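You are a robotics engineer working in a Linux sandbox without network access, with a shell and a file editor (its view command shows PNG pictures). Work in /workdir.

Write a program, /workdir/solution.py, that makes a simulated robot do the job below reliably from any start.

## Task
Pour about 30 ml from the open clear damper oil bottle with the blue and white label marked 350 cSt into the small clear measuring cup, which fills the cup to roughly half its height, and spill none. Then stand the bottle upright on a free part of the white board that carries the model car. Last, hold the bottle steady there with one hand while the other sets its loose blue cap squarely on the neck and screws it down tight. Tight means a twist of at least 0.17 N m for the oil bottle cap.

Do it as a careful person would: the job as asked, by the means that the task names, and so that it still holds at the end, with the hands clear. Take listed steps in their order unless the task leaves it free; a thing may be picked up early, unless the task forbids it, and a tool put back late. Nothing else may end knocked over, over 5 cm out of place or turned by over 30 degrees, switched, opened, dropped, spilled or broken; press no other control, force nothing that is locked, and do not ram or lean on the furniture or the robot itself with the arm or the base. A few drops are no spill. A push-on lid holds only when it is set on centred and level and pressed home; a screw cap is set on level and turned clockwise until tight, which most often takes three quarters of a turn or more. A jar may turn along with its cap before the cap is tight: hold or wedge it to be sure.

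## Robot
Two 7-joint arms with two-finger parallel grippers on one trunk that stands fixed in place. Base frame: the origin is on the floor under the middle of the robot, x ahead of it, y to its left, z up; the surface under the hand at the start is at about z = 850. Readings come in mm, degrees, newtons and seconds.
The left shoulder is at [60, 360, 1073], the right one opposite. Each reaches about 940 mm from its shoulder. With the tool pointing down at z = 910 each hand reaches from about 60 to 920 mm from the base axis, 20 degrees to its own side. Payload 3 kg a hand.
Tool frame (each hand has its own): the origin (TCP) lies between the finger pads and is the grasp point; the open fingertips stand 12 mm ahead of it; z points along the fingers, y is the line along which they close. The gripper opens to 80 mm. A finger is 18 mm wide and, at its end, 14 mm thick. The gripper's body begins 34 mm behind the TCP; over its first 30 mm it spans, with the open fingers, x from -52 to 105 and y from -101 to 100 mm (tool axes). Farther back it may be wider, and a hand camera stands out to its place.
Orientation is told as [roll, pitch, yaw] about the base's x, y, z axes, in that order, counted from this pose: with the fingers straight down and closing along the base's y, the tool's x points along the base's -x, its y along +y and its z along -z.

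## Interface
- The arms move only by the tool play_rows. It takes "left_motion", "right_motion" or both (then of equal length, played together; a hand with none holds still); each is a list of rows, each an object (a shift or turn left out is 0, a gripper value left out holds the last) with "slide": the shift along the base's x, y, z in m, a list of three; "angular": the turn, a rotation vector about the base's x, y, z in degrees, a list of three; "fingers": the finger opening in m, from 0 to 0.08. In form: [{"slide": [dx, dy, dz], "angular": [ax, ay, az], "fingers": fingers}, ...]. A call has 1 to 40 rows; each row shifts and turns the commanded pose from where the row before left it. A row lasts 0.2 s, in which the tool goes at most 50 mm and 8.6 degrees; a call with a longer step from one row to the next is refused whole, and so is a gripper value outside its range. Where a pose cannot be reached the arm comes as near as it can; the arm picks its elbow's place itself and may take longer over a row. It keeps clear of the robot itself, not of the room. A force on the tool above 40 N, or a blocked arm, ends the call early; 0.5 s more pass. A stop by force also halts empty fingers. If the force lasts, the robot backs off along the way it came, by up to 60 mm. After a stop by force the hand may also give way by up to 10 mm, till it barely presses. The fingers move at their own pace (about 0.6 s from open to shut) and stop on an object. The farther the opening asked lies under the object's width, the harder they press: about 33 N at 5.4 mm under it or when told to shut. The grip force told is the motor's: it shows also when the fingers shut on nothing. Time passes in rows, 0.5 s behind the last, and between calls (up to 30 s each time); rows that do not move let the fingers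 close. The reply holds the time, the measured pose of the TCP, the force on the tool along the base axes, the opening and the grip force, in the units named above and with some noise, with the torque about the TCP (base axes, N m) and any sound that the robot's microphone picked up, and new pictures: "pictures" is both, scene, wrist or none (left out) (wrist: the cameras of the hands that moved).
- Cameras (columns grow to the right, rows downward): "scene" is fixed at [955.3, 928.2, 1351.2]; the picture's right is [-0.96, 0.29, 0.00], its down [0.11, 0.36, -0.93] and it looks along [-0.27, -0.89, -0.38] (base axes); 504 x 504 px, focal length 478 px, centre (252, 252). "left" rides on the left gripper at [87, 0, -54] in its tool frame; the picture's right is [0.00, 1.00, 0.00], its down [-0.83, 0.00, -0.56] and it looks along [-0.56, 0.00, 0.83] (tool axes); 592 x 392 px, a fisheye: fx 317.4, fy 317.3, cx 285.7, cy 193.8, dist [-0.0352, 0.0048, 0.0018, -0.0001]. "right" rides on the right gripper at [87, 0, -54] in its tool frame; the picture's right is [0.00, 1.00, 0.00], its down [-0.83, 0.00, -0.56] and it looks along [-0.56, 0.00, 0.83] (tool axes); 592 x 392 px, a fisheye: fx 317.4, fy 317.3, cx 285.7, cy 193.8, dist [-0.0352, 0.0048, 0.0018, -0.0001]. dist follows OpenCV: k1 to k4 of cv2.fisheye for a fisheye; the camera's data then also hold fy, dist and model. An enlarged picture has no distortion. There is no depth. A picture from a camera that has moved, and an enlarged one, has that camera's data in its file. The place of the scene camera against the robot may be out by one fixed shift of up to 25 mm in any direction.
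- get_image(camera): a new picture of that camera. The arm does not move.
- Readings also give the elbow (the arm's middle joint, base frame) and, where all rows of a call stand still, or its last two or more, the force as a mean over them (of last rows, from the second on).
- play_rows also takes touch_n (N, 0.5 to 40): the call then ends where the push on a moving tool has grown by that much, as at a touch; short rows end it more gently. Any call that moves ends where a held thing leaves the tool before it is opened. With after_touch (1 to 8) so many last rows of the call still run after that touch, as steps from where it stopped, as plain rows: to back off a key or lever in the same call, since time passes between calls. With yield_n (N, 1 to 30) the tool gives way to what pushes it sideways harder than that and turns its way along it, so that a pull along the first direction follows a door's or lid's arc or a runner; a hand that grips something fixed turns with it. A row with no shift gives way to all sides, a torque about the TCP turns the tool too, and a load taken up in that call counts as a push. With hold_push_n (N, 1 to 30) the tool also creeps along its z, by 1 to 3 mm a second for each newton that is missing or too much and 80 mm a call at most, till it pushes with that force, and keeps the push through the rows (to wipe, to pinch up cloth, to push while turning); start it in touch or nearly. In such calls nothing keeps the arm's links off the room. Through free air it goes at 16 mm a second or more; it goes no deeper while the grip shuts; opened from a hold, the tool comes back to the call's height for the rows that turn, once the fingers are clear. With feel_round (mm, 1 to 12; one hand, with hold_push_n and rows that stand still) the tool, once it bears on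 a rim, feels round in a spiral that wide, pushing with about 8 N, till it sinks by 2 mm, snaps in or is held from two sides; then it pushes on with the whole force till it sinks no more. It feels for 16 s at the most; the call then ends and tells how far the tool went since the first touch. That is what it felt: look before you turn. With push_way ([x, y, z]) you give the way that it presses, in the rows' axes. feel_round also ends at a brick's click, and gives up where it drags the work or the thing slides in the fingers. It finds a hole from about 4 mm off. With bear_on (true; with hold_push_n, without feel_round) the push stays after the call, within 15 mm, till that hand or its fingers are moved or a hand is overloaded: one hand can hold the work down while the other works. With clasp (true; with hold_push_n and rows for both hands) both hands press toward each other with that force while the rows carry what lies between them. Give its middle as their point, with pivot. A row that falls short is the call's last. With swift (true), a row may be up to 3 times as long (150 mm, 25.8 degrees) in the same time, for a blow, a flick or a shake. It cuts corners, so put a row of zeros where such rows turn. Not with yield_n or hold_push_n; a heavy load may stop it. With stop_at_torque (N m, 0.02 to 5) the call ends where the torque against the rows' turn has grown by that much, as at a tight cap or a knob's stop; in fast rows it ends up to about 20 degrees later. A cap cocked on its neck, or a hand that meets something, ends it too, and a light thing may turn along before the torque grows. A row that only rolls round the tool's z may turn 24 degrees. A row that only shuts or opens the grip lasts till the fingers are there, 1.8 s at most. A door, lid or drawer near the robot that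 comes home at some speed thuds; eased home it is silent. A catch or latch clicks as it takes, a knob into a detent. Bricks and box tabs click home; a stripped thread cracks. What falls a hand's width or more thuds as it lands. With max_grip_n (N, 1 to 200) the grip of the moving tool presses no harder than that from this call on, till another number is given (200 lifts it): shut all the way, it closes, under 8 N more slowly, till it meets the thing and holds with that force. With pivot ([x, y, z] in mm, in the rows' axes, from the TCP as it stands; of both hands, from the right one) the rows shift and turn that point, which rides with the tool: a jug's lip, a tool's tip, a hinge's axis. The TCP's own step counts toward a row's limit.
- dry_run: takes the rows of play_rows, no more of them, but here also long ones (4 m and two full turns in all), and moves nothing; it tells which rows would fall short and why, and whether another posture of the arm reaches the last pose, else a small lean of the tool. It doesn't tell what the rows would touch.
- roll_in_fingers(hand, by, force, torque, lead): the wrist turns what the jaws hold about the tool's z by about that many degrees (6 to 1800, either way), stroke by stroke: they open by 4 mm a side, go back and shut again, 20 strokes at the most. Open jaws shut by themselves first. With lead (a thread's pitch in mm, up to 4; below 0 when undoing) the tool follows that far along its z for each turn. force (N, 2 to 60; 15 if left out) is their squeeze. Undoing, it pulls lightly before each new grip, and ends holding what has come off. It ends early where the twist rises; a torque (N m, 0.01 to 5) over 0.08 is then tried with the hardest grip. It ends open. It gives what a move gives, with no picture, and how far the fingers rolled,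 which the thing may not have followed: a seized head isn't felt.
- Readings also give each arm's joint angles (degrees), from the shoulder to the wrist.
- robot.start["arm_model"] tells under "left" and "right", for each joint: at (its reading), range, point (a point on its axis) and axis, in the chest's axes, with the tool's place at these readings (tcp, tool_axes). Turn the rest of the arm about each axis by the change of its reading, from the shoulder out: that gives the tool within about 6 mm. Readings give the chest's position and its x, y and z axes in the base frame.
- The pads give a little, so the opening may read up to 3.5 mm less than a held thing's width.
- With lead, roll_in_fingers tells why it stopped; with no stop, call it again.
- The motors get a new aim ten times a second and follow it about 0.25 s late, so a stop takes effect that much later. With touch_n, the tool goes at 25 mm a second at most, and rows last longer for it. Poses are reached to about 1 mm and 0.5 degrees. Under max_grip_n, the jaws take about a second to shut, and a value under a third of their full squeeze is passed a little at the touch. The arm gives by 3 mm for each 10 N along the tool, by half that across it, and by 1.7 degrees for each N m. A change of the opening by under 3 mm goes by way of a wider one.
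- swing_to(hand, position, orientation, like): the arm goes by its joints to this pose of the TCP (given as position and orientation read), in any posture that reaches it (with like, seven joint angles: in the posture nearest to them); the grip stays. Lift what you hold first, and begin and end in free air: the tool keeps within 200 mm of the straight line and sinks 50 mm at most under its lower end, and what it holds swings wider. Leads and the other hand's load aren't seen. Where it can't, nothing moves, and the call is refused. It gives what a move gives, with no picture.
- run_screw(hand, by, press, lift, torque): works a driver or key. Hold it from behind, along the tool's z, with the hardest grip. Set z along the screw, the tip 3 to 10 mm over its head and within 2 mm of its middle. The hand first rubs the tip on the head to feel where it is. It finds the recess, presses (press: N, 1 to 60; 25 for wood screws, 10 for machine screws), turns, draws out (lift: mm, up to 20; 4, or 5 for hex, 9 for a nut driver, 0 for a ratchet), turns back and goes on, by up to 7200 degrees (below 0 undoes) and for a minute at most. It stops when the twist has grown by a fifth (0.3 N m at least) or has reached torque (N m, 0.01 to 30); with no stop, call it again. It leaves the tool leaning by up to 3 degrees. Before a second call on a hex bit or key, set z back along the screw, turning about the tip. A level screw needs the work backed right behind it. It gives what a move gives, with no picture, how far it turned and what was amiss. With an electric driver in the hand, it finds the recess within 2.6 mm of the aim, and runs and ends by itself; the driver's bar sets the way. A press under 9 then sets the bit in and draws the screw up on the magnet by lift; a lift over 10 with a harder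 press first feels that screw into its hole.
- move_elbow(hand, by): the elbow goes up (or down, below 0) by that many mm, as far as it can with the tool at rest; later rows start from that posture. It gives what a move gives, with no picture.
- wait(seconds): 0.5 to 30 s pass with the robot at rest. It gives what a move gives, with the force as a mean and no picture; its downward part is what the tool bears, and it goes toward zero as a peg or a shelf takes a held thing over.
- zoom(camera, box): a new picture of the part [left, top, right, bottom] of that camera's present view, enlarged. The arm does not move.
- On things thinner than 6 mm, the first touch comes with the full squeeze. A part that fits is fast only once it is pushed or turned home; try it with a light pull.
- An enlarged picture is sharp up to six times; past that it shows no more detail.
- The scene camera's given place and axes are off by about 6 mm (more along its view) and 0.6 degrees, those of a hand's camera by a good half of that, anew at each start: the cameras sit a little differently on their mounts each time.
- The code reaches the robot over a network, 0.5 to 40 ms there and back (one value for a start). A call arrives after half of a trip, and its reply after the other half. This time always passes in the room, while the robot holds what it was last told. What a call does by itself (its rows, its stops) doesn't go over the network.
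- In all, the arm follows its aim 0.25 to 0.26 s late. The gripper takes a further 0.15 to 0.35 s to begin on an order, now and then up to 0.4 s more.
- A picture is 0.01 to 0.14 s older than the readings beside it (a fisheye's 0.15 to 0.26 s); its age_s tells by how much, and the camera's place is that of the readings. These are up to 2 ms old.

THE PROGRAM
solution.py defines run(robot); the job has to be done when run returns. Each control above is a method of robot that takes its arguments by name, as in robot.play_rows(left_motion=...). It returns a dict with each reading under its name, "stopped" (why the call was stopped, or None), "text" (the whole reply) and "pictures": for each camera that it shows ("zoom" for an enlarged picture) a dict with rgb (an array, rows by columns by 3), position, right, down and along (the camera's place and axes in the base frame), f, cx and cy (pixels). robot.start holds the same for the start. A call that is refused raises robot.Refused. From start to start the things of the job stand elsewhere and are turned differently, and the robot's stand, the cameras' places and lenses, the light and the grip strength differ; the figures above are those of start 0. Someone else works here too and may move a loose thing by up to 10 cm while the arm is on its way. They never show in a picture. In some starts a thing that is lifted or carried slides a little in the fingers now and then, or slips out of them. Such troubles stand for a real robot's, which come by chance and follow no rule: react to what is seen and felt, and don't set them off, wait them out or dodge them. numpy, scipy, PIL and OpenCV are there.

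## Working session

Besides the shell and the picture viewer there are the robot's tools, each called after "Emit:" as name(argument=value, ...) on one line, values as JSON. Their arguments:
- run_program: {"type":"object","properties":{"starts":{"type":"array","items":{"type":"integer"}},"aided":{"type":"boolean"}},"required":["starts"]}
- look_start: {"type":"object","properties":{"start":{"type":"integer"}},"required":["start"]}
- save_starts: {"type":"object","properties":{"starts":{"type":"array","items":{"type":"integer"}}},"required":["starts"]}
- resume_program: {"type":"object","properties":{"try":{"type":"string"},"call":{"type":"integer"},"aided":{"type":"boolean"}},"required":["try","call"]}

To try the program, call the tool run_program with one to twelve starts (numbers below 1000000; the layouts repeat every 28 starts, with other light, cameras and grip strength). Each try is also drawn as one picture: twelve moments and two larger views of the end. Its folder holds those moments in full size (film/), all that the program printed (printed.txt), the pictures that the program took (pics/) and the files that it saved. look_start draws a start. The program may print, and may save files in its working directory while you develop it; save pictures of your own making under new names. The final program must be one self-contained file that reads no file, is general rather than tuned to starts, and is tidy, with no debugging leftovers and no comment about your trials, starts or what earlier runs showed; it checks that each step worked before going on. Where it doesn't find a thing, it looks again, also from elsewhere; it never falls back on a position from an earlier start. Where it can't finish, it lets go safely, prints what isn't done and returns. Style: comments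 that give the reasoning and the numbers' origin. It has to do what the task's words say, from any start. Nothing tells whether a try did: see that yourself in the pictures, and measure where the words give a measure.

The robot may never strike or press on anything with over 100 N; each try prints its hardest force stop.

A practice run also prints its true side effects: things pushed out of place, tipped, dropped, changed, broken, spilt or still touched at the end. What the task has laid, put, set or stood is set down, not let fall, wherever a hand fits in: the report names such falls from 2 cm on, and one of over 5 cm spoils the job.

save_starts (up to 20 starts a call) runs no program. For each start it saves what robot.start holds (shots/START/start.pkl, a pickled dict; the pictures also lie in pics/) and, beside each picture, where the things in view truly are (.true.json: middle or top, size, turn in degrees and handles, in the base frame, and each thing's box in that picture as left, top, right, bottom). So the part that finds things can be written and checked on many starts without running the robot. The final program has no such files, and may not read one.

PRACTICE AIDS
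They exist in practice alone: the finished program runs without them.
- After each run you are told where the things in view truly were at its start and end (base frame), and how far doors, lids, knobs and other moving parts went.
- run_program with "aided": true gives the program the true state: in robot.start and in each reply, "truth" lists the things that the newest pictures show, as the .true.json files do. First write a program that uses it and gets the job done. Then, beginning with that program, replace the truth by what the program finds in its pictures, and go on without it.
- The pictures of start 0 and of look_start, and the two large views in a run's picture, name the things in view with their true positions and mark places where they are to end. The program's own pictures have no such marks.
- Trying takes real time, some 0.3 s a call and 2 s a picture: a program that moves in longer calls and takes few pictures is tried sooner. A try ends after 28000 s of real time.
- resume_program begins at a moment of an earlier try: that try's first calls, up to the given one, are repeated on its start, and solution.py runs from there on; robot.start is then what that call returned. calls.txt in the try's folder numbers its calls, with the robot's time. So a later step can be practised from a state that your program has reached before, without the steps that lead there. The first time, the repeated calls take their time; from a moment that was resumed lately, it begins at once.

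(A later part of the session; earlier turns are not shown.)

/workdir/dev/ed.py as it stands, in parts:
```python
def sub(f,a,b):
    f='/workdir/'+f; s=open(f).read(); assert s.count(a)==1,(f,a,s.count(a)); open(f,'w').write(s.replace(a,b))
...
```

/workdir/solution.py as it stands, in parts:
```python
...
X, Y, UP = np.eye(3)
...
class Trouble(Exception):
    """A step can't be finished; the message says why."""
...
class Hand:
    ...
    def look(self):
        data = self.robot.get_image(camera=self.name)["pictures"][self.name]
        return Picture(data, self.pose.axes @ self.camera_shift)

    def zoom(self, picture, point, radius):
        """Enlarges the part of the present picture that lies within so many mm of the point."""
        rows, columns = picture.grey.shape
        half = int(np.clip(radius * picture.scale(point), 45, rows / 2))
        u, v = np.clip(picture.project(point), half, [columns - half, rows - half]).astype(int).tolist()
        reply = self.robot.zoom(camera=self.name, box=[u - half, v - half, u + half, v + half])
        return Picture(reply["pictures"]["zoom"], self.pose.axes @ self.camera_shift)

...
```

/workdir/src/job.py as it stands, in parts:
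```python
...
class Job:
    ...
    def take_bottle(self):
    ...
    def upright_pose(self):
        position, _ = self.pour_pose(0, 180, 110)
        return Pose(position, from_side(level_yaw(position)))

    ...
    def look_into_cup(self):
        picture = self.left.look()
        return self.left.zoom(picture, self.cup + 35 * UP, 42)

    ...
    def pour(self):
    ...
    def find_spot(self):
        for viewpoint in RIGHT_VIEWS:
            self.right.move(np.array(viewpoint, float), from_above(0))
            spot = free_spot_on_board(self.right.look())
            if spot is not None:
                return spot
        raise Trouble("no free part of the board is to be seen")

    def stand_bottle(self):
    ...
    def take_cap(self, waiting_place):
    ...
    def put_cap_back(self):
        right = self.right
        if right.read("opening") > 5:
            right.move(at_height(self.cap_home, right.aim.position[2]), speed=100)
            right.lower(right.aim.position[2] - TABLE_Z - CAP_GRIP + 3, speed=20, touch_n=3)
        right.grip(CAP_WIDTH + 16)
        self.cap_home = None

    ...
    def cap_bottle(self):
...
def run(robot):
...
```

```bash
cd /workdir && cat mk.sh && wc -l src/*.py solution.py && cat src/head.py src/job.py
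```

```text
#!/bin/bash
# mk.sh [dev files...]: builds solution.py; with no argument, the final program
cd /workdir; cat src/head.py src/sight.py src/hand.py src/job.py > dev/main.py; cp dev/main.py solution.py
for f in "$@"; do cat dev/$f.py >> solution.py; done
python -c "import ast;ast.parse(open('solution.py').read())"
   135 src/hand.py
    96 src/head.py
   465 src/job.py
   282 src/sight.py
   178 src/vision.py
   978 solution.py
  2134 total
"""Pour 30 ml of damper oil into the measuring cup, stand the bottle on the set-up board and cap it.

The left hand holds the bottle from the side throughout; the right hand works the cap from above.
Everything is found with the hand cameras by matching outlines: the bottle by the blue ring under
its neck, the cap by its colour, the cup by its haze and the amount by the size of the oil's surface.
Lengths are in mm and angles in degrees, in the base frame unless they are said to be in tool axes.
"""
from typing import NamedTuple

import cv2
import numpy as np
from scipy.ndimage import gaussian_filter1d
from scipy.optimize import least_squares
from scipy.spatial.transform import Rotation

X, Y, UP = np.eye(3)
FLAT = X + Y  # as a factor, it drops the height

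# The table's height is given with the robot. The other sizes are the things' own, the same wherever they stand.
TABLE_Z = 850.0
MAT_Z = TABLE_Z + 3
BOARD_Z = MAT_Z + 14
BOARD_WIDTH = 295.0
BOTTLE_WIDTH, BOTTLE_HEIGHT = 37.0, 110.0
RING_LEVEL = 93.8  # the blue ring, above the bottle's foot
NECK_LENGTH, NECK_RADIUS = BOTTLE_HEIGHT - RING_LEVEL, 10.0
CAP_WIDTH, CAP_HEIGHT = 26.0, 16.0
CUP_HEIGHT, CUP_FLOOR, CUP_WALL = 58.0, 1.5, 0.8
CUP_RADII = (16.4, 24.0)  # outside, at the foot and at the rim

WANTED_ML = 30.0
WANTED_TWIST = 0.17  # N m


class Trouble(Exception):
    """A step can't be finished; the message says why."""


# ---------------------------------------------------------------------------------------- geometry

def unit(v):
    return v / (np.linalg.norm(v, axis=-1, keepdims=True) + 1e-9)


def dot(a, b):
    return np.sum(a * b, axis=-1, keepdims=True)


def apart(a, b):
    """Distance over the ground."""
    return np.linalg.norm((a - b)[..., :2], axis=-1)


def at_height(point, z):
    return point * FLAT + z * UP


def around(middle, reach, step):
    """Evenly spaced values within reach of a middle one."""
    return middle + step * np.arange(-int(reach / step), int(reach / step) + 1)


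def grid(*values):
    """Every combination of the given values, one to a row."""
    return np.stack(np.meshgrid(*values, indexing="ij"), -1).reshape(-1, len(values)).astype(float)


def turn(rotation_vector):
    """The matrix of a turn."""
    return Rotation.from_rotvec(rotation_vector, degrees=True).as_matrix()


def turn_between(start, end):
    """The rotation vector that takes one set of tool axes to another."""
    return Rotation.from_matrix(end @ start.T).as_rotvec(degrees=True)


def from_above(yaw):
    """Tool axes with the fingers down; the camera looks ahead along the yaw."""
    return turn(yaw * UP) @ np.diag([-1.0, 1.0, -1.0])


def from_side(yaw, tilt=0.0):
    """Tool axes with the fingers along the yaw and the camera on top, tipped forward by the tilt."""
    return from_above(yaw + 180) @ turn((90 - tilt) * Y)


class Pose(NamedTuple):
    position: np.ndarray
    axes: np.ndarray  # the tool's x, y and z, as columns

    def place(self, point):
        """Where a point given in tool axes is."""
        return self.position + point @ self.axes.T


# ----------------------------------------------------------------------------------------- the job

LEFT_SHOULDER = np.array([60.0, 360.0, 1073.0])
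# Places of the TCP to search from, the likeliest first; from each, the camera sees some 800 mm across.
BOTTLE_VIEWS = [(360, 60, 1200), (500, 100, 1200), (320, -100, 1150), (320, 300, 1150)]
CUP_VIEWS = [(520, 330, 1130), (430, 230, 1130), (600, 430, 1130), (620, 200, 1130), (400, 450, 1130), (450, 0, 1130)]
RIGHT_VIEWS = [(540, -150, 1130), (450, -80, 1180), (600, -250, 1100), (420, -300, 1130)]
LEFT_REST, RIGHT_REST = np.array([480.0, 300.0, 1060.0]), np.array([450.0, -430.0, 1180.0])

# The gripper's body reaches 52 mm below a level hand. To pour, it grips high enough to clear the table;
# to steady the bottle, as low as the board lets it, which leaves the other hand room to turn.
POUR_GRIP, STEADY_GRIP = 62.0, 54.0
CARRY_Z = 1040.0  # the bottle's foot then passes over the car, 100 mm high
AFTERFLOW = 1.0  # ml that still run out while the bottle is tipped back
CAP_GRIP = CAP_HEIGHT - 1.5  # above the cap's edge: the fingertips end 2.5 mm short of it
STROKE = 40.0  # the right hand turns this far to either side of the left; the two would meet at 57 degrees


def bearing(point):
    """The direction from the left shoulder to the point."""
    x, y, _ = point - LEFT_SHOULDER
    return np.degrees(np.arctan2(y, x))


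def level_yaw(point):
    """The yaw at which the left hand is level at the point with its joints far from their ends (by the arm's model)."""
    return bearing(point) + np.interp(apart(point, LEFT_SHOULDER), [300, 500, 700, 850], [95, 70, 52, 38])


def room_for_hand(bottle, yaw, cup):
    """The gap between the cup and the left hand as it comes up to the bottle, going by the gripper's given size."""
    _, aside, ahead = (cup - bottle) * FLAT @ from_side(yaw)
    return min(max(ahead + 34, abs(aside) - 101), max(ahead - 12, abs(aside) - 60)) - CUP_RADII[1]


class Job:
    def __init__(self, robot):
        self.left, self.right = Hand(robot, "left"), Hand(robot, "right")
        self.cup = None  # its foot
        self.ring = None  # where the bottle's ring is while the bottle stands
        self.mouth = None  # of the standing bottle, as the right camera has it
        self.bottle_home = self.cap_home = None  # where each stood, for as long as it is off the ground
        self.bottle_hold = None  # how it was last seen to sit in the fingers
        self.mark = RING  # what the standing bottle is known by
        self.yaw = 0.0  # of the left hand at the standing bottle

    # ---- the bottle

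    def see_bottle_in_hand(self):
        """Measures how the bottle sits in the fingers, for it can slide and swivel there. False if it isn't there."""
        feet = np.arange(-10, 56), [-2, 0, 2], around(0, 8, 1)
        hold = HALF_RING.measure_held(self.left.look(), self.left.pose, X, feet)
        if hold is None or self.left.read("opening") < 2 * NECK_RADIUS - 4:
            return False
        self.bottle_hold = hold
        return True

    def bottle_pose(self, point, target, yaw, tilt=0.0):
        """The hand's pose that tips the bottle by the tilt and brings a point of it, told from the ring, to the target."""
        foot, lean = self.bottle_hold
        axes = from_side(yaw, tilt + lean)
        return Pose(target - axes @ (foot + turn(lean * Y) @ point), axes)

    def carry(self, pose, **speeds):
        """Moves the held bottle and makes sure that it has come along."""
        for _ in range(2):
            arrived = self.left.try_move(*pose, **speeds)
            if not self.see_bottle_in_hand() and not self.see_bottle_in_hand():
                raise Trouble("the bottle has left the fingers")
            if arrived:
                return
        raise Trouble("the left hand can't go on with the bottle")

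    def grip_pose(self, level, back=0.0, above=0.0):
        """The left hand's pose for gripping the standing bottle so far above its foot, or short of that."""
        axes = from_side(self.yaw)
        return Pose(self.ring + (level - RING_LEVEL + above) * UP - back * axes[:, 2], axes)

    def see_bottle_stand(self, reach):
        """Measures the bottle anew; False if it doesn't stand within reach of where it was."""
        ring = self.left.find(self.mark, self.ring, reach)
        if ring is None or apart(ring, self.ring) > reach:
            return False
        self.ring = ring
        return True

    def reach_for_bottle(self, turns):
        """Brings the open fingers round the bottle; False if it has been moved or something is in the way."""
        yaws = level_yaw(self.ring) + np.array(turns)
        self.yaw = max(yaws, key=lambda yaw: min(room_for_hand(self.ring, yaw, self.cup), 15))
        # Elbow out and wrist bent back: from this posture the hand can tip forward all the way.
        self.left.swing(*self.grip_pose(POUR_GRIP, 100, 160), [bearing(self.ring) + 50, 20, 0, 130, -110, 70, -30])
        for back, above in (100, 160), (100, 40), (45, 25):
            self.left.move(*self.grip_pose(POUR_GRIP, back, above), speed=120)
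            if not self.see_bottle_stand(6):
                return False
        return self.left.try_move(*self.grip_pose(POUR_GRIP), speed=40, touch_n=8)

    def lift_bottle(self):
        """Grips and lifts the bottle. If it slides down in the fingers, it is set down and gripped anew."""
        for _ in range(3):
            self.left.grip(0)
            if not self.left.holds(BOTTLE_WIDTH):
                return False
            self.bottle_home = self.ring - RING_LEVEL * UP
            for z, speed in (self.left.aim.position[2] + 25, 40), (CARRY_Z, 100):
                lifted = self.left.try_move(at_height(self.left.aim.position, z), speed=speed)
                seen = self.see_bottle_in_hand()
                if not (lifted and seen and self.bottle_hold.foot[0] > RING_LEVEL - POUR_GRIP - 8):
                    break
            else:
                return True
            if not self.set_bottle_down(self.bottle_home):
                return False
            self.left.move(*self.grip_pose(POUR_GRIP), speed=40)
        raise Trouble("the bottle keeps slipping")

    def take_bottle(self):
        self.right.move(RIGHT_REST, from_above(0))
        self.cup = self.left.search(CUP, CUP_VIEWS)
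        turns = [0, -15, 15, -30]
        for _ in range(5):
            near = self.left.search(RING, BOTTLE_VIEWS)
            self.ring = self.left.measure_from_above(RING, near, TABLE_Z + 180, (0, -90))
            self.left.move_by(70 * UP)
            if self.ring is None:
                continue
            if self.reach_for_bottle(turns):
                if self.lift_bottle():
                    return
            elif self.left.reading["stopped"]:
                turns = turns[1:] + turns[:1]
            self.left.grip(80)
            self.left.move(at_height(self.left.aim.position, TABLE_Z + 220), speed=100)
            self.left.swing(np.array(BOTTLE_VIEWS[0], float), from_above(0), self.left.first_posture)
        raise Trouble("the bottle couldn't be picked up")

    def set_bottle_down(self, spot):
        """Lowers the bottle on to the spot below it and opens the fingers; False if it doesn't stand there then."""
        left = self.left
        gap = left.aim.position[2] - POUR_GRIP - spot[2]
        if self.see_bottle_in_hand():
            gap = 12
            position, axes = self.bottle_pose(-RING_LEVEL * X, spot + gap * UP, self.yaw)
            if position[2] < left.aim.position[2]:
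                left.try_move(position, axes, speed=80)
        if left.read("opening") > 5 and not left.lower(gap + 8, speed=10, touch_n=3):
            raise Trouble("nothing bears the bottle where it was to stand")
        self.bottle_home, self.ring = None, spot + RING_LEVEL * UP
        # The fingers open a little at first: the bottle can cling to a pad and follow it.
        left.grip(BOTTLE_WIDTH + 7)
        return self.see_bottle_stand(20)

    def leave_bottle(self):
        """Opens the fingers by steps, centred on the standing bottle each time, and draws the hand back."""
        level = self.left.aim.position[2] - self.ring[2] + RING_LEVEL
        for opening in BOTTLE_WIDTH + 7, BOTTLE_WIDTH + 17:
            self.left.grip(opening)
            if self.see_bottle_stand(20):
                self.left.move(*self.grip_pose(level), speed=20)
        self.left.move(*self.grip_pose(level, 90, 35), speed=60)

    # ---- pouring

    def pour_pose(self, tilt, above, short):
        """The pose that has the bottle's lip so far above the cup's rim and so far short of its middle."""
        yaw = bearing(self.cup) + 38  # the wrist is then free from a tilt of 50 to one of 100 degrees
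        lip = at_height(self.cup, MAT_Z + CUP_HEIGHT + above) - short * from_side(yaw)[:, 2]
        return self.bottle_pose(np.array([NECK_LENGTH, 0, NECK_RADIUS]), lip, yaw, tilt)

    def upright_pose(self):
        position, _ = self.pour_pose(0, 180, 110)
        return Pose(position, from_side(level_yaw(position)))

    def see_cup_ahead(self):
        """With the bottle half tipped, the camera sees the cup past its mouth. Tells how far the cup has moved."""
        for above, short in (100, 70), (100, 140), (100, 10), (190, 90):
            self.carry(self.pour_pose(50, above, short), speed=100, turn_speed=25)
            # The clear neck looks much like a cup itself, so only what shows beyond it is searched.
            mouth = self.left.pose.place(self.bottle_hold.foot + NECK_LENGTH * X)
            cup = self.left.find(CUP, self.cup, 120, self.left.look().above(mouth))
            if cup is not None:
                moved, self.cup = apart(cup, self.cup), cup
                return moved
        raise Trouble("the measuring cup is no longer to be seen")

    def look_into_cup(self):
        picture = self.left.look()
        return self.left.zoom(picture, self.cup + 35 * UP, 42)

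    def bring_lip_over_cup(self):
        """Ends at a tilt at which the oil doesn't yet run, with the cup seen to be under the lip."""
        was_over_it = False
        for _ in range(5):
            if self.see_cup_ahead() > 12:
                was_over_it = False
                continue
            self.carry(self.pour_pose(68, 35, 4), speed=60, turn_speed=15)
            self.left.move(*self.pour_pose(74, 20, 4), speed=30, turn_speed=8)
            # The neck hides a third of the rim from here. If the rest is unclear, the view from farther back decides.
            if was_over_it or CUP._replace(sure=0.42).measure(self.look_into_cup(), self.cup, reach=5) is not None:
                return
            was_over_it = True
            self.left.move(*self.pour_pose(60, 60, 10), speed=60, turn_speed=20)
        raise Trouble("the measuring cup doesn't stay in one place")

    def tip_back(self):
        """Stops the flow, and lets the last drop fall while the lip is still over the cup."""
        self.left.move(*self.pour_pose(68, 35, 4), speed=60, turn_speed=20)
        self.left.wait(2)

    def let_oil_run(self):
        """Tips the bottle step by step until the cup is seen to hold enough, and tells the ml.

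        The surface in the lying bottle, 110 by 35 mm, rises by 1 mm against the lip with each degree,
        which lets out some 3.5 ml. Steps reckoned at 4.5 ml a degree close in on the amount from below.
        The first one ends at 80 degrees, where the oil reaches the lip.
        """
        tilt, amount = 77.0, 0.0
        while amount + AFTERFLOW < WANTED_ML - 0.8 and tilt < 100:
            tilt += np.clip((WANTED_ML - AFTERFLOW - amount) / 4.5, 0.3, 3.0)
            self.left.move(*self.pour_pose(tilt, 18, 4), speed=30, turn_speed=4)
            self.left.wait(3)  # the oil is thick
            if not self.see_bottle_in_hand() and not self.left.holds(BOTTLE_WIDTH):
                raise Trouble("the bottle has left the fingers")
            seen = oil_in_cup(self.look_into_cup(), self.cup)
            if seen is None and (amount or tilt > 84):
                # Oil should show by now, so the cup may have been taken away.
                self.tip_back()
                self.bring_lip_over_cup()
                seen = oil_in_cup(self.look_into_cup(), self.cup)
            amount = max(amount, seen or 0)
        if not amount:
            raise Trouble("no oil shows in the cup")
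        return amount + AFTERFLOW

    def pour(self):
        self.take_bottle()
        self.carry(self.upright_pose(), speed=150, turn_speed=30)
        self.bring_lip_over_cup()
        try:
            amount = self.let_oil_run()
        finally:
            self.tip_back()
        print(f"Poured about {amount:.0f} ml" + ("." if abs(amount - WANTED_ML) < 5 else ", which isn't as asked."))
        self.carry(self.pour_pose(40, 100, 20), speed=100, turn_speed=25)
        self.carry(self.upright_pose(), speed=100, turn_speed=25)

    # ---- standing the bottle on the board

    def find_spot(self):
        for viewpoint in RIGHT_VIEWS:
            self.right.move(np.array(viewpoint, float), from_above(0))
            spot = free_spot_on_board(self.right.look())
            if spot is not None:
                return spot
        raise Trouble("no free part of the board is to be seen")

    def stand_bottle(self):
        self.carry(Pose(LEFT_REST, from_side(level_yaw(LEFT_REST))), speed=150, turn_speed=30)
        spot = self.find_spot()
        # The cap is picked up now: it lies so near the corner that the standing bottle would be in the way.
        try:
            self.take_cap(waiting_place=spot + [-10, -230, 190])
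        except Trouble as trouble:
            print(f"The cap isn't in hand: {trouble}.")
            self.right.move(at_height(self.right.aim.position, RIGHT_REST[2]))
            self.right.move(RIGHT_REST)
        # Turned a little to the left, the hand keeps its body in front of the board and its fingers off the car.
        self.yaw = max(15, bearing(spot) + 35)
        self.carry(self.bottle_pose(-RING_LEVEL * X, spot + [-30, 0, 115], self.yaw), speed=150, turn_speed=30)
        self.carry(self.bottle_pose(-RING_LEVEL * X, spot + 25 * UP, self.yaw), speed=80)
        if not self.set_bottle_down(spot) or abs(self.ring[2] - RING_LEVEL - BOARD_Z) > 4:
            raise Trouble("the bottle isn't seen to stand on the board")
        print("The bottle stands on the board.")

    # ---- the cap

    def see_cap_in_hand(self, picture=None):
        """How the cap sits in the fingers; None if it isn't there."""
        right = self.right
        if not right.holds(CAP_WIDTH):
            return None
        picture = picture or right.zoom(right.look(), right.pose.place(7 * UP), 28)
        hold = CAP.measure_held(picture, right.pose, -UP, (around(0, 7, 1), [-1, 0, 1], around(CAP_GRIP, 8, 1)))
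        # Between the dark pads it looks 1.4 mm farther from the camera than it proves to be on the neck.
        return hold and hold._replace(foot=hold.foot + 1.4 * X)

    def take_cap(self, waiting_place):
        right = self.right
        yaws = [0, 90, 45]
        for _ in range(5):
            near = right.search(CAP, RIGHT_VIEWS)
            cap = right.measure_from_above(CAP, near, MAT_Z + 110, (90, 0))
            if cap is not None:
                right.move(cap + (CAP_GRIP + 30) * UP, from_above(yaws[0]), speed=100, fingers=CAP_WIDTH + 16)
                cap = right.find(CAP, cap, 6)
            if cap is not None:
                right.try_move(at_height(cap, MAT_Z + CAP_GRIP), speed=25, touch_n=5)
                if right.pose.position[2] > MAT_Z + CAP_GRIP + 3:
                    yaws = yaws[1:] + yaws[:1]  # a finger has come down on a neighbour
                elif self.lift_cap(cap, waiting_place):
                    return
            right.move(at_height(right.aim.position, MAT_Z + 150), speed=100)
            right.grip(80)
        raise Trouble("it couldn't be picked up")

    def lift_cap(self, cap, waiting_place):
        """Grips the cap and takes it away; if it sits badly in the fingers, it is put back and the answer is False."""
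        right = self.right
        right.grip(0)
        self.cap_home = cap
        way = [right.aim.position + 25 * UP, at_height(cap, waiting_place[2]), waiting_place]
        for place, speed in zip(way, (50, 100, 150)):
            hold = right.try_move(place, speed=speed) and self.see_cap_in_hand()
            if not hold or hold.foot[2] > CAP_GRIP + 5 or abs(hold.lean) > 8:
                self.put_cap_back()
                return False
        return True

    def put_cap_back(self):
        right = self.right
        if right.read("opening") > 5:
            right.move(at_height(self.cap_home, right.aim.position[2]), speed=100)
            right.lower(right.aim.position[2] - TABLE_Z - CAP_GRIP + 3, speed=20, touch_n=3)
        right.grip(CAP_WIDTH + 16)
        self.cap_home = None

    def centre_cap(self):
        """Holds the cap level, 3 mm above the neck's mouth, and tells where the hand must be to have it centred.

        Cap and ring are measured in one picture, so the camera's own error drops out.
        """
        right = self.right
        upright = from_above(self.yaw + STROKE)
        right.move(self.mouth + (CAP_GRIP + 45) * UP, upright, speed=120)
        hold = self.see_cap_in_hand()
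        for _ in range(3):
            if hold is None:
                break
            axes = upright @ turn(-hold.lean * Y)
            right.move(self.mouth + 3 * UP - axes @ hold.foot, axes, speed=50)
            right.wait(0.5)
            picture = right.zoom(right.look(), self.mouth, 36)
            ring = HALF_RING.measure(picture, self.mouth - NECK_LENGTH * UP, 7)
            if ring is not None:
                self.mouth = ring + NECK_LENGTH * UP
            before, hold = hold, self.see_cap_in_hand(picture)
            if hold is not None and abs(hold.lean - before.lean) < 3:
                return self.mouth + 3 * UP - right.pose.axes @ hold.foot
        raise Trouble("the cap doesn't stay in the fingers")

    def set_cap_on(self):
        """The cap has about 1 mm of play on the neck and sinks 10 mm over it before the thread begins."""
        right = self.right
        for reach in 3, 4, 5:
            centred = self.centre_cap()
            for _ in range(2):
                if apart(centred, right.pose.position) > 0.5:
                    right.move_by((centred - right.pose.position) * FLAT, speed=10)
            right.lower(20, speed=7, touch_n=4)
            if centred[2] - right.pose.position[2] < 9:
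                right.play([(np.zeros(3), np.zeros(3))] * 10, hold_push_n=5, feel_round=reach)
            if centred[2] - right.pose.position[2] > 9:
                self.cap_home, self.mark = None, CAPPED
                return
            right.move_by(15 * UP, speed=20)
        raise Trouble("the cap doesn't go over the neck")

    def cap_is_home(self):
        """Whether the left camera sees the cap square over the ring and all the way down."""
        picture = self.left.zoom(self.left.look(), self.ring + 10 * UP, 30)
        ring = CAPPED.measure(picture, self.ring, 4)
        return ring is not None and height_of(picture, CAPPED, ring) < CAPPED.shape[0] + 1

    def twist(self):
        """The torque on the cap at rest. One hand feels it as much as the other, the other way round."""
        readings = []
        for _ in range(2):
            self.right.wait(0.5)
            readings.append((self.right.read("torque")[2] - self.right.reading["left_torque"][2]) / 2)
        return np.mean(readings)

    def screw_cap_down(self):
        """Turns the cap clockwise, stroke by stroke, and tells the twist that it ends with.

        It aims at half as much again as is asked, since the torque readings scatter by 0.02 N m. If the
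        pads slip before that, a smaller margin will do once the thread has had well over a full turn.
        """
        right = self.right
        start = from_above(self.yaw + STROKE)
        best = 0.0
        for strokes in range(1, 10):
            right.grip(CAP_WIDTH + 10)
            # The edge of a cap that is set on lies 10 mm below the mouth; the thread takes it 2 mm lower.
            right.move(at_height(self.mouth, BOARD_Z + BOTTLE_HEIGHT - 11 + CAP_GRIP), start, speed=20)
            right.grip(0)
            if not right.holds(CAP_WIDTH):
                raise Trouble("the cap isn't on the neck")
            # It turns in one go, with a light push to start the thread, until the cap bites; the rest of
            # such a stroke goes by steps of 3 degrees, each of which adds some 0.04 N m.
            right.play([(np.zeros(3), -5 * UP)] * round(2 * STROKE / 5), hold_push_n=4, stop_at_torque=0.15)
            while -turn_between(start, right.aim.axes)[2] < 2 * STROKE - 3:
                right.move(axes=turn(-3 * UP) @ right.aim.axes, turn_speed=15)
                best = max(best, self.twist())
                if best > 1.5 * WANTED_TWIST:
                    return best
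            if strokes * 2 * STROKE > 450 and best > 1.15 * WANTED_TWIST:
                return best
        raise Trouble(f"the cap takes no more than {best:.2f} N m")

    def cap_bottle(self):
        if self.cap_home is None:
            raise Trouble("the cap isn't in hand")
        self.left.move(*self.grip_pose(STEADY_GRIP), speed=20)
        self.left.grip(0)
        if not (self.left.holds(BOTTLE_WIDTH) and self.see_bottle_stand(8)):
            raise Trouble("the left hand has no hold on the bottle")
        self.mouth = self.ring + NECK_LENGTH * UP
        self.set_cap_on()
        twist = self.screw_cap_down()
        self.right.grip(CAP_WIDTH + 20)
        self.right.move_by(110 * UP, speed=80)
        if not self.cap_is_home():
            raise Trouble("the cap isn't seen to sit squarely on the neck")
        print(f"The cap is tight at {twist:.2f} N m.")

    # ---- the end

    def let_go(self):
        """Leaves both hands empty and clear, whatever has been done; what is still carried goes back to its place."""
        left, right = self.left, self.right
        if right.aim.position[2] < BOARD_Z + 190:
            if self.cap_home is None:
                right.grip(CAP_WIDTH + 20)
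            right.move(at_height(right.aim.position, BOARD_Z + 190), speed=80)
        if self.bottle_home is not None:
            self.yaw = level_yaw(self.bottle_home)
            left.move(at_height(left.aim.position, CARRY_Z), from_side(level_yaw(left.aim.position)), speed=60)
            left.move(at_height(self.bottle_home, CARRY_Z), from_side(self.yaw), speed=120, turn_speed=30)
            self.set_bottle_down(self.bottle_home)
        if self.ring is not None and np.linalg.norm(left.aim.position - self.ring) < 60:
            self.leave_bottle()
        if self.cap_home is not None:
            left.move_by(np.array([-60, 60, 130]), speed=100)
            x, y, _ = self.ring - self.cap_home
            right.move(axes=from_above(np.degrees(np.arctan2(y, x))))  # its narrow side toward the bottle
            self.put_cap_back()
            right.move_by(150 * UP, speed=100)


def run(robot):
    job = Job(robot)
    steps = [("pouring the oil", job.pour), ("standing the bottle on the board", job.stand_bottle),
             ("capping the bottle", job.cap_bottle)]
    try:
        while steps:
            steps[0][1]()
            steps.pop(0)
    except (Trouble, robot.Refused) as trouble:
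        print(f"Stopped: {trouble}. Not done: {', '.join(name for name, _ in steps)}.")
    try:
        job.let_go()
    except (Trouble, robot.Refused) as trouble:
        print(f"The hands couldn't be cleared: {trouble}.")
```

```bash
cd /workdir && cat src/sight.py src/hand.py
```

```text
# ------------------------------------------------------------------------------------------ seeing

class Picture:
    """A camera picture, read at points of the room."""

    def __init__(self, data, shift=0.0):
        self.data, self.shift = data, shift
        self.eye = np.array(data["position"]) + shift
        self.axes = np.array([data["right"], data["down"], data["along"]])
        red, green, blue = np.moveaxis(data["rgb"].astype(np.float32) / 255, -1, 0)
        self.grey = (red + green + blue) / 3
        # Amber is capped at what a thin layer of oil gives, so that the outer edge counts, not those within.
        self.colours = {"blue": blue - red, "amber": np.minimum((green - blue) / (green + blue + 0.1), 0.14)}
        # The exposure drifts. Table, board and gripper are white, and one of them is nearly always in view.
        self.white = max(np.percentile(self.grey, 98), 0.7)

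    def project(self, points):
        """The pixels at which the points show, by OpenCV's fisheye model or, if enlarged, through a pinhole."""
        data = self.data
        x, y, z = np.moveaxis((points - self.eye) @ self.axes.T, -1, 0)
        if data.get("model") == "fisheye":
            radius = np.hypot(x, y) + 1e-9
            angle = np.arctan2(radius, z)
            gain = angle * np.polyval([*data["dist"][::-1], 1], angle ** 2) / radius
        else:
            gain = 1 / np.maximum(z, 1e-3)
        return np.stack([data["cx"] + data["f"] * x * gain, data["cy"] + data.get("fy", data["f"]) * y * gain], -1)

    def above(self, point):
        """The part of the picture above the row in which the point shows."""
        return Picture({**self.data, "rgb": self.data["rgb"][:int(self.project(point)[1])]}, self.shift)

    def scale(self, point):
        """Pixels to the mm at the distance of the point."""
        return self.data["f"] / np.linalg.norm(point - self.eye)

    def read(self, image, points):
        """The values of an image made from this picture, at rows of points; NaN outside of it."""
        pixels = self.project(points).astype(np.float32)
        return cv2.remap(image, pixels, None, cv2.INTER_LINEAR, borderValue=np.nan)


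class Cone(NamedTuple):
    """A cut cone. Each field may hold many cones at once."""
    foot: np.ndarray
    axis: np.ndarray
    height: float
    foot_radius: float
    top_radius: float

    def outline(self, eye, count, part=1.0):
        """Points on the outline that an eye above the cone sees, with the outward normals across the view.

        Each half of the outline runs along the near rim of the foot, up the side and along the far
        rim of the top; `part` is how much of that last stretch is taken.
        """
        foot, axis = self.foot[..., None, :], self.axis[..., None, :]
        height, r0, r1 = (np.asarray(v, float)[..., None, None] for v in self[2:])
        to_eye = eye - foot
        rise = dot(to_eye, axis)
        near = unit(to_eye - rise * axis)
        run = dot(to_eye, near) + 1e-6
        graze = np.arccos(np.clip((r0 + (r1 - r0) * rise / height) / run, -1, 1))
        low, side, high = r0 * graze, height * np.sin(graze) * run / np.hypot(run, rise), r1 * (np.pi - graze)
        walk = (np.arange(count)[:, None] + 0.5) * 2 / count - 1
        across = np.sign(walk) * np.cross(axis, near)

        def point(share):
            way = share * (low + side + part * high)
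            angle = np.minimum(way, low) / r0 + np.maximum(way - low - side, 0) / r1
            up = np.clip((way - low) / (side + 1e-6), 0, 1)
            return foot + up * height * axis + (r0 + up * (r1 - r0)) * (np.cos(angle) * near + np.sin(angle) * across)

        points = point(np.abs(walk))
        tangents = np.sign(walk) * (point(np.abs(walk) + 1e-4) - points)
        return points, unit(np.cross(tangents, eye - points))


class Coloured(NamedTuple):
    """The look of a thing that has more of a colour than what is behind it."""
    colour: str
    contrast: float  # the step in that colour at which a piece of outline counts nearly in full
    gap: float  # mm to either side of the outline at which the step is read
    hole: float = 0.0  # mm inside of the outline at which the colour has ended again
    part: float = 1.0  # see Cone.outline

    def judge(self, picture, scale):
        """A function that rates each piece of the outlines of cones; the scale is in pixels to the mm."""
        image = blur(picture.colours[self.colour], scale * self.gap / 2)

        def pieces(cones):
            points, normals = cones.outline(picture.eye, 32, self.part)
            inside, outside = (picture.read(image, points + way * normals) for way in (-self.gap, self.gap))
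            if self.hole:
                outside = np.maximum(outside, picture.read(image, points - self.hole * normals))
            return np.tanh((inside - outside) / self.contrast)
        return pieces


class Clear(NamedTuple):
    """The look of clear plastic: a haze that lightens the dark, woven mat and dims the plain white table."""
    gap: float

    def judge(self, picture, scale):
        """As Coloured.judge."""
        grey = picture.grey - 0.8 * np.maximum(picture.colours["blue"], 0)  # without the mat's light blue print
        # Over 4 mm, two threads of the weave, the mat has dark and light spots and the table has none.
        disc = cv2.getStructuringElement(cv2.MORPH_ELLIPSE, (max(int(4 * scale), 4) | 1,) * 2)
        dark, light = (blur(cv2.morphologyEx(grey, way, disc), scale * self.gap / 2)
                       for way in (cv2.MORPH_OPEN, cv2.MORPH_CLOSE))
        plain = (dark - 1.5 * (light - dark)) / picture.white

        def pieces(cones):
            points, normals = cones.outline(picture.eye, 48)
            inside, outside = (picture.read(dark, points + way * normals) for way in (-self.gap, self.gap))
            step = inside - outside
            # The haze goes about half way to a light grey; an opaque thing makes a larger step.
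            lightens = np.tanh(step / 0.06) * (step < 0.1 + 0.7 * (0.8 - outside))
            dims = np.tanh(-step / 0.025) * (step > -0.25)
            return np.where(picture.read(plain, points + self.gap * normals) < 0.65, lightens, dims) * (inside > 0.3)
        return pieces


def blur(image, pixels):
    return cv2.GaussianBlur(image, (0, 0), pixels)


def rate(picture, look, model, guesses):
    """For each guess, how well the outline of the model's cone shows in the picture, from -1 to 1."""
    judge = look.judge(picture, picture.scale(model(guesses.mean(0)).foot))
    batches = np.array_split(guesses, len(guesses) // 2000 + 1)
    return np.concatenate([np.nan_to_num(judge(model(batch))).mean(1) for batch in batches])


def scan(picture, look, model, guesses):
    """The guess that shows best in the picture, and its rating."""
    ratings = rate(picture, look, model, guesses)
    return guesses[ratings.argmax()], ratings.max()


def refine(picture, look, model, values):
    """Fits the model to the colour edges next to its outline, within an ever narrower band."""
    image = blur(picture.colours[look.colour], picture.scale(model(values).foot) * look.gap / 6)
    for band in look.gap * np.array([1.2, 0.8, 0.5, 0.35, 0.35]):
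        points, normals = model(values).outline(picture.eye, 80, look.part)
        offsets = np.linspace(-3, 3, 61) * band
        profiles = picture.read(image, points[:, None] + offsets[:, None] * normals[:, None])
        steps = np.nan_to_num(-gaussian_filter1d(profiles, 1.5, order=1)) * np.exp(-0.5 * (offsets / band) ** 2)
        edges = points + offsets[steps.argmax(1), None] * normals
        weights = np.clip(steps.max(1) / (np.median(steps.max(1)) + 1e-9), 0, 1)

        def misfit(trial):
            return weights * dot(model(trial).outline(picture.eye, 80, look.part)[0] - edges, normals)[:, 0]

        values = least_squares(misfit, values, loss="cauchy", f_scale=band / 4, max_nfev=15).x
    return values


class Hold(NamedTuple):
    """How a thing sits in the fingers."""
    foot: np.ndarray  # of its cone, in tool axes
    lean: float  # about the tool's y


class Thing(NamedTuple):
    """A loose thing, as it is searched for."""
    name: str
    shape: tuple  # height and radii of its cone
    rest_z: float  # where the foot of that cone usually is
    z_reach: float  # how far a close look searches up and down
    far_look: NamedTuple
    close_look: NamedTuple
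    hint: float  # the rating that is worth a close look
    sure: float  # the rating that a close look must give

    def upright(self, foot):
        """Its cone, standing at the foot."""
        return Cone(foot, UP, *self.shape)

    def candidates(self, picture, near, reach):
        """The three likeliest places within reach of a point."""
        step = self.far_look.gap * 1.3
        places = grid(around(near[0], reach, step), around(near[1], reach, step), [near[2]])
        ratings = rate(picture, self.far_look, self.upright, places)
        for _ in range(3):
            best = places[ratings.argmax()]
            if ratings.max() > self.hint:
                yield best
            ratings[apart(places, best) < 25] = -1

    def measure(self, picture, near, reach=10):
        """Its foot, if the enlarged picture shows it within reach of a point."""
        look = self.close_look
        places = grid(around(near[0], reach, 1), around(near[1], reach, 1), around(near[2], self.z_reach, 2))
        foot, _ = scan(picture, look, self.upright, places)
        if isinstance(look, Coloured):
            foot = refine(picture, look, self.upright, foot)
        return foot if rate(picture, look, self.upright, foot[None])[0] > self.sure else None

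    def measure_held(self, picture, pose, axis, feet):
        """How it sits in the fingers of the hand at the pose, or None. Its axis and the feet to try are in tool axes.

        Flat pads let a thing slide and swivel between them, but not lean any other way.
        """
        def model(values):
            lean = np.radians(values[..., 3:])
            leaning = np.cos(lean) * axis + np.sin(lean) * np.cross(Y, axis)
            return Cone(pose.place(values[..., :3]), leaning @ pose.axes.T, *self.shape)

        values, _ = scan(picture, self.close_look, model, grid(*feet, [-8, 0, 8]))
        values = refine(picture, self.close_look, model, values)
        found = rate(picture, self.close_look, model, values[None])[0] > self.sure
        return Hold(values[:3], values[3]) if found else None


# A rating is about the share of the outline that shows. A close look must find more than half of it,
# which things of other shapes don't offer; from afar, where the ring is a pixel or two wide, less will do.
RING = Thing("bottle", (1.3, 12.8, 12.8), TABLE_Z + RING_LEVEL, 8,
             Coloured("blue", 0.15, 1.2, hole=5), Coloured("blue", 0.15, 1.2, hole=5), hint=0.15, sure=0.5)
# Oil in the neck, or a cap held over it, hides the ring's far side.
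HALF_RING = RING._replace(close_look=RING.close_look._replace(part=0.5), sure=0.6)
# The cap's ribs and round edge take 0.4 mm off its outline.
CAP = Thing("cap", (15.6, 12.8, 12.8), MAT_Z, 10,
            Coloured("blue", 0.25, 2.0), Coloured("blue", 0.12, 1.3), hint=0.45, sure=0.7)
# Screwed down, the cap makes one blue outline with the ring, 20.2 mm high; merely set on, 2 mm more.
CAPPED = CAP._replace(name="capped bottle", shape=(20.2, 12.8, 12.8), z_reach=4)
CUP = Thing("measuring cup", (CUP_HEIGHT, *CUP_RADII), MAT_Z, 0, Clear(2.3), Clear(1.1), hint=0.5, sure=0.55)
OIL = Coloured("amber", 0.05, 1.2)


def height_of(picture, thing, foot):
    """The height of a standing thing as the picture shows it."""
    def model(values):
        return Cone(values[..., :3], UP, values[..., 3], *thing.shape[1:])

    return refine(picture, thing.close_look, model, np.r_[foot, thing.shape[0]])[3]


def inner_radius(level):
    """Of the cup, at a level above its foot."""
    return np.interp(level, [0, CUP_HEIGHT], CUP_RADII) - CUP_WALL


def oil_in_cup(picture, cup):
    """The ml in the cup, or None. The higher the surface, the wider and the nearer it is, seen from above."""
    def oil(values):
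        level = values[..., 2]
        return Cone(at_height(values, MAT_Z + CUP_FLOOR), UP, level - CUP_FLOOR,
                    inner_radius(CUP_FLOOR), inner_radius(level))

    values, rating = scan(picture, OIL, oil, grid(around(cup[0], 5, 1), around(cup[1], 5, 1), np.arange(3, 56)))
    if rating < 0.65:
        return None
    if values[2] > 8:  # a thinner layer is too pale for a finer fit
        values = refine(picture, OIL, oil, values)
    _, _, depth, low, high = oil(values)
    return np.pi / 3 * depth * (low ** 2 + low * high + high ** 2) / 1000


def free_spot_on_board(picture):
    """The place on the board nearest to its front right corner with room for the bottle, or None.

    The picture is laid flat at the board's height, 2 mm to the cell. The board is the white patch of
    its width; whatever stands on it is dark. That corner is open to the left hand from the front
    and is nearest to the right hand.
    """
    xs, ys = np.arange(400, 1000, 2), np.arange(-550, 550, 2)
    places = grid(xs, ys, [BOARD_Z]).reshape(len(xs), len(ys), 3)
    white = (picture.read(picture.grey, places) > 0.72 * picture.white).astype(np.uint8)
    count, patches = cv2.connectedComponents(cv2.morphologyEx(white, cv2.MORPH_OPEN, np.ones((5, 5))))
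    for index in range(1, count):
        patch = patches == index
        points = places[patch]
        front = points[points[:, 0] < points[:, 0].min() + 120, :2]
        width = max(cv2.minAreaRect(front.astype(np.float32))[1])
        room = 2 * cv2.distanceTransform(patch.astype(np.uint8), cv2.DIST_L2, 5)
        spots = places[room > BOTTLE_WIDTH / 2 + 12]
        if abs(width - BOARD_WIDTH) < 25 and points[:, 0].min() > xs[0] and len(spots) > 100:
            return spots[np.argmin(spots @ FLAT)]
    return None


# ------------------------------------------------------------------------------------------ moving

class Hand:
    """One arm with its gripper and its camera."""

    def __init__(self, robot, name):
        self.robot, self.name, self.reading = robot, name, robot.start
        self.first_posture = self.read("joint angles").tolist()
        self.aim = self.pose  # the commanded pose, from which rows count
        self.camera_shift = np.zeros(3)  # the camera's true place against the given one, in tool axes

    def read(self, what):
        """One of this hand's readings, as of its last call."""
        return np.array(self.reading[f"{self.name}_{what}"])

    @property
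    def pose(self):
        """The measured pose."""
        tilted = Rotation.from_euler("xyz", self.read("orientation"), degrees=True).as_matrix()
        return Pose(self.read("position"), tilted @ from_above(0))

    def holds(self, width):
        """Whether the fingers rest on a thing of that width; the pads give by up to 3.5 mm."""
        return width - 4.5 < self.read("opening") < width + 2

    def play(self, steps, fingers=None, **options):
        """Plays steps of (shift, turn); False if something ended them early."""
        for first in range(0, len(steps), 40):  # a call takes 40 rows at most
            part = steps[first:first + 40]
            rows = [{"slide": (shift / 1000).tolist(), "angular": spin.tolist()} for shift, spin in part]
            if fingers is not None:
                rows[0]["fingers"] = fingers / 1000
            self.reading = self.robot.play_rows(**{f"{self.name}_motion": rows}, **options)
            for shift, spin in part:
                self.aim = Pose(self.aim.position + shift, turn(spin) @ self.aim.axes)
            cut_short = bool(self.reading["stopped"]) or "out of reach" in self.reading["text"]
            if cut_short or "hold_push_n" in options:
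                self.aim = self.pose
            if cut_short:
                return False
        return True

    def try_move(self, position=None, axes=None, speed=200, turn_speed=40, **options):
        """Goes straight to the pose, starting and stopping softly; False if it didn't get there."""
        shift = np.zeros(3) if position is None else position - self.aim.position
        spin = np.zeros(3) if axes is None else turn_between(self.aim.axes, axes)
        # A row lasts 0.2 s, and the eased motion peaks at 1.5 times its mean speed.
        count = int(7.5 * max(np.linalg.norm(shift) / speed, np.linalg.norm(spin) / turn_speed)) + 2
        time = np.linspace(0, 1, count + 1)
        return self.play([(share * shift, share * spin) for share in np.diff(time ** 2 * (3 - 2 * time))], **options)

    def move(self, *pose, **options):
        """As try_move, where the job can't go on without getting there."""
        if not self.try_move(*pose, **options):
            raise Trouble(f"the {self.name} hand was stopped ({self.reading['stopped'] or 'out of reach'})")

    def move_by(self, shift, **options):
        self.move(self.aim.position + shift, **options)

    def lower(self, depth, speed, touch_n):
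        """Goes down until it touches; False if it touched nothing."""
        count = int(5 * depth / speed) + 1
        self.play([(-depth / count * UP, np.zeros(3))] * count, touch_n=touch_n)
        return bool(self.reading["stopped"])

    def swing(self, position, axes, posture):
        """Changes the arm's posture on the way to a pose."""
        angles = Rotation.from_matrix(axes @ from_above(0)).as_euler("xyz", degrees=True)
        self.reading = self.robot.swing_to(hand=self.name, position=position.tolist(),
                                           orientation=angles.tolist(), like=[float(a) for a in posture])
        self.aim = Pose(position, axes)
        if self.reading["stopped"]:
            self.aim = self.pose
            raise Trouble(f"the {self.name} arm was stopped in a swing ({self.reading['stopped']})")

    def grip(self, opening):
        self.play([(np.zeros(3), np.zeros(3))], fingers=opening)

    def wait(self, seconds):
        self.reading = self.robot.wait(seconds=seconds)

    def look(self):
        data = self.robot.get_image(camera=self.name)["pictures"][self.name]
        return Picture(data, self.pose.axes @ self.camera_shift)

    def zoom(self, picture, point, radius):
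        """Enlarges the part of the present picture that lies within so many mm of the point."""
        rows, columns = picture.grey.shape
        half = int(np.clip(radius * picture.scale(point), 45, rows / 2))
        u, v = np.clip(picture.project(point), half, [columns - half, rows - half]).astype(int).tolist()
        reply = self.robot.zoom(camera=self.name, box=[u - half, v - half, u + half, v + half])
        return Picture(reply["pictures"]["zoom"], self.pose.axes @ self.camera_shift)

    def find(self, thing, near, reach, picture=None):
        """The foot of the thing's cone, if it is in view within reach of a point; else None."""
        picture = picture or self.look()
        for place in thing.candidates(picture, near, reach):
            height, _, radius = thing.shape
            foot = thing.measure(self.zoom(picture, place + height / 2 * UP, radius + 22), place)
            if foot is not None:
                return foot
        return None

    def search(self, thing, viewpoints):
        """Looks down from one point after another until the thing shows."""
        for viewpoint in viewpoints:
            self.move(np.array(viewpoint, float), from_above(0))
            # The camera looks ahead: the middle of what it sees well lies 100 mm beyond the fingers.
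            # What lies more than 850 mm ahead is too far away to work on.
            foot = self.find(thing, at_height(self.aim.position + 100 * X, thing.rest_z), 400)
            if foot is not None and foot[0] < 850:
                return foot
        raise Trouble(f"the {thing.name} isn't to be seen standing anywhere")

    def measure_from_above(self, thing, near, height, yaws):
        """The thing's foot from two close looks, which also tell how the camera sits; None if it has been moved.

        The camera is up to some 12 mm off its given place. That error turns with the hand while the thing
        stays, so two yaws give its level part, and the thing's known height gives the rest.
        """
        terms, seen = [], []
        for yaw in yaws:
            self.move(at_height(near, height), from_above(yaw), speed=150)
            foot = self.find(thing, at_height(near, thing.rest_z), 25)
            if foot is None:
                return None
            terms.append(np.c_[X, Y, -self.pose.axes])
            seen.append(foot - thing.rest_z * UP)
        x, y, *error = np.linalg.lstsq(np.vstack(terms), np.concatenate(seen), rcond=None)[0]
        if np.linalg.norm(self.camera_shift + error) > 16:
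            return None
        self.camera_shift = self.camera_shift + error
        return np.array([x, y, thing.rest_z])
```

```bash
cd /workdir && cat dev/ed.py && python - <<'EOF'
import sys
sys.path.insert(0,'dev')
from ed import sub
f='src/job.py'
sub(f,'''class Job:
    def __init__''','''class Job:
    """The steps of the job, with what is known of the things as it goes on."""

    def __init__''')
sub(f,'''"""The hand's pose that tips the bottle by the tilt and brings a point of it, told from the ring, to the target."""''',
'''"""The hand's pose that tips the bottle and brings a point of it, counted from the ring, to the target."""''')
sub(f,'''    def take_bottle(self):
''','''    def take_bottle(self):
        """Finds cup and bottle and picks the bottle up, starting over if it has been moved or the hand is blocked."""
''')
sub(f,'''    def upright_pose(self):
''','''    def upright_pose(self):
        """Where the bottle is turned for the pour and back, well above the cup."""
''')
sub(f,'''    def look_into_cup(self):
        picture = self.left.look()
        return self.left.zoom(picture, self.cup + 35 * UP, 42)
''','''    def look_into_cup(self):
        """An enlarged picture that just takes in the whole cup."""
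        return self.left.zoom(self.left.look(), self.cup + 35 * UP, 42)
''')
sub(f,'''    def pour(self):
''','''    def pour(self):
        """The first step. It ends with the bottle upright in the left hand."""
''')
sub(f,'''    def find_spot(self):
''','''    def find_spot(self):
        """Looks at the board from one point after another until a free place shows."""
''')
sub(f,'''    def stand_bottle(self):
''','''    def stand_bottle(self):
        """The second step. It ends with the left fingers open round the bottle and the cap in the right hand."""
''')
sub(f,'''print(f"The cap isn't in hand: {trouble}.")''','''print(f"Going on without the cap: {trouble}.")''')
sub(f,'''    def take_cap(self, waiting_place):
''','''    def take_cap(self, waiting_place):
        """Finds the cap and grips it from above, after a last look in case it has been moved."""
''')
sub(f,'''raise Trouble("it couldn't be picked up")''','''raise Trouble("the cap couldn't be picked up")''')
sub(f,'''    def put_cap_back(self):
''','''    def put_cap_back(self):
        """Sets the cap down where it was taken from, if it is still in the fingers."""
''')
sub(f,'''    def cap_bottle(self):
''','''    def cap_bottle(self):
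        """The last step. The left hand holds the bottle on the board all the while."""
''')
sub(f,'''def run(robot):
''','''def run(robot):
    """Does the steps in their order, tells what is left undone, if anything, and clears the hands."""
''')
EOF
./mk.sh && awk 'length>120{print FILENAME": "FNR": "length}' solution.py; python -m pyflakes solution.py 2>&1 | head; python -m pycodestyle --max-line-length=120 solution.py 2>&1 | head; wc -l solution.py; grep -n -i "truth\|start [0-9]\|trial\b\|debug" solution.py
```

```text
def sub(f,a,b):
    f='/workdir/'+f; s=open(f).read(); assert s.count(a)==1,(f,a,s.count(a)); open(f,'w').write(s.replace(a,b))
def between(f,a,b,new):
    f='/workdir/'+f; s=open(f).read(); assert s.count(a)==1,(a,s.count(a)); i=s.index(a); j=s.index(b,i+1) if b else len(s); open(f,'w').write(s[:i]+new+s[j:])
python3.13: No module named pyflakes
python3.13: No module named pycodestyle
989 solution.py
248:        def misfit(trial):
249:            return weights * dot(model(trial).outline(picture.eye, 80, look.part)[0] - edges, normals)[:, 0]
```

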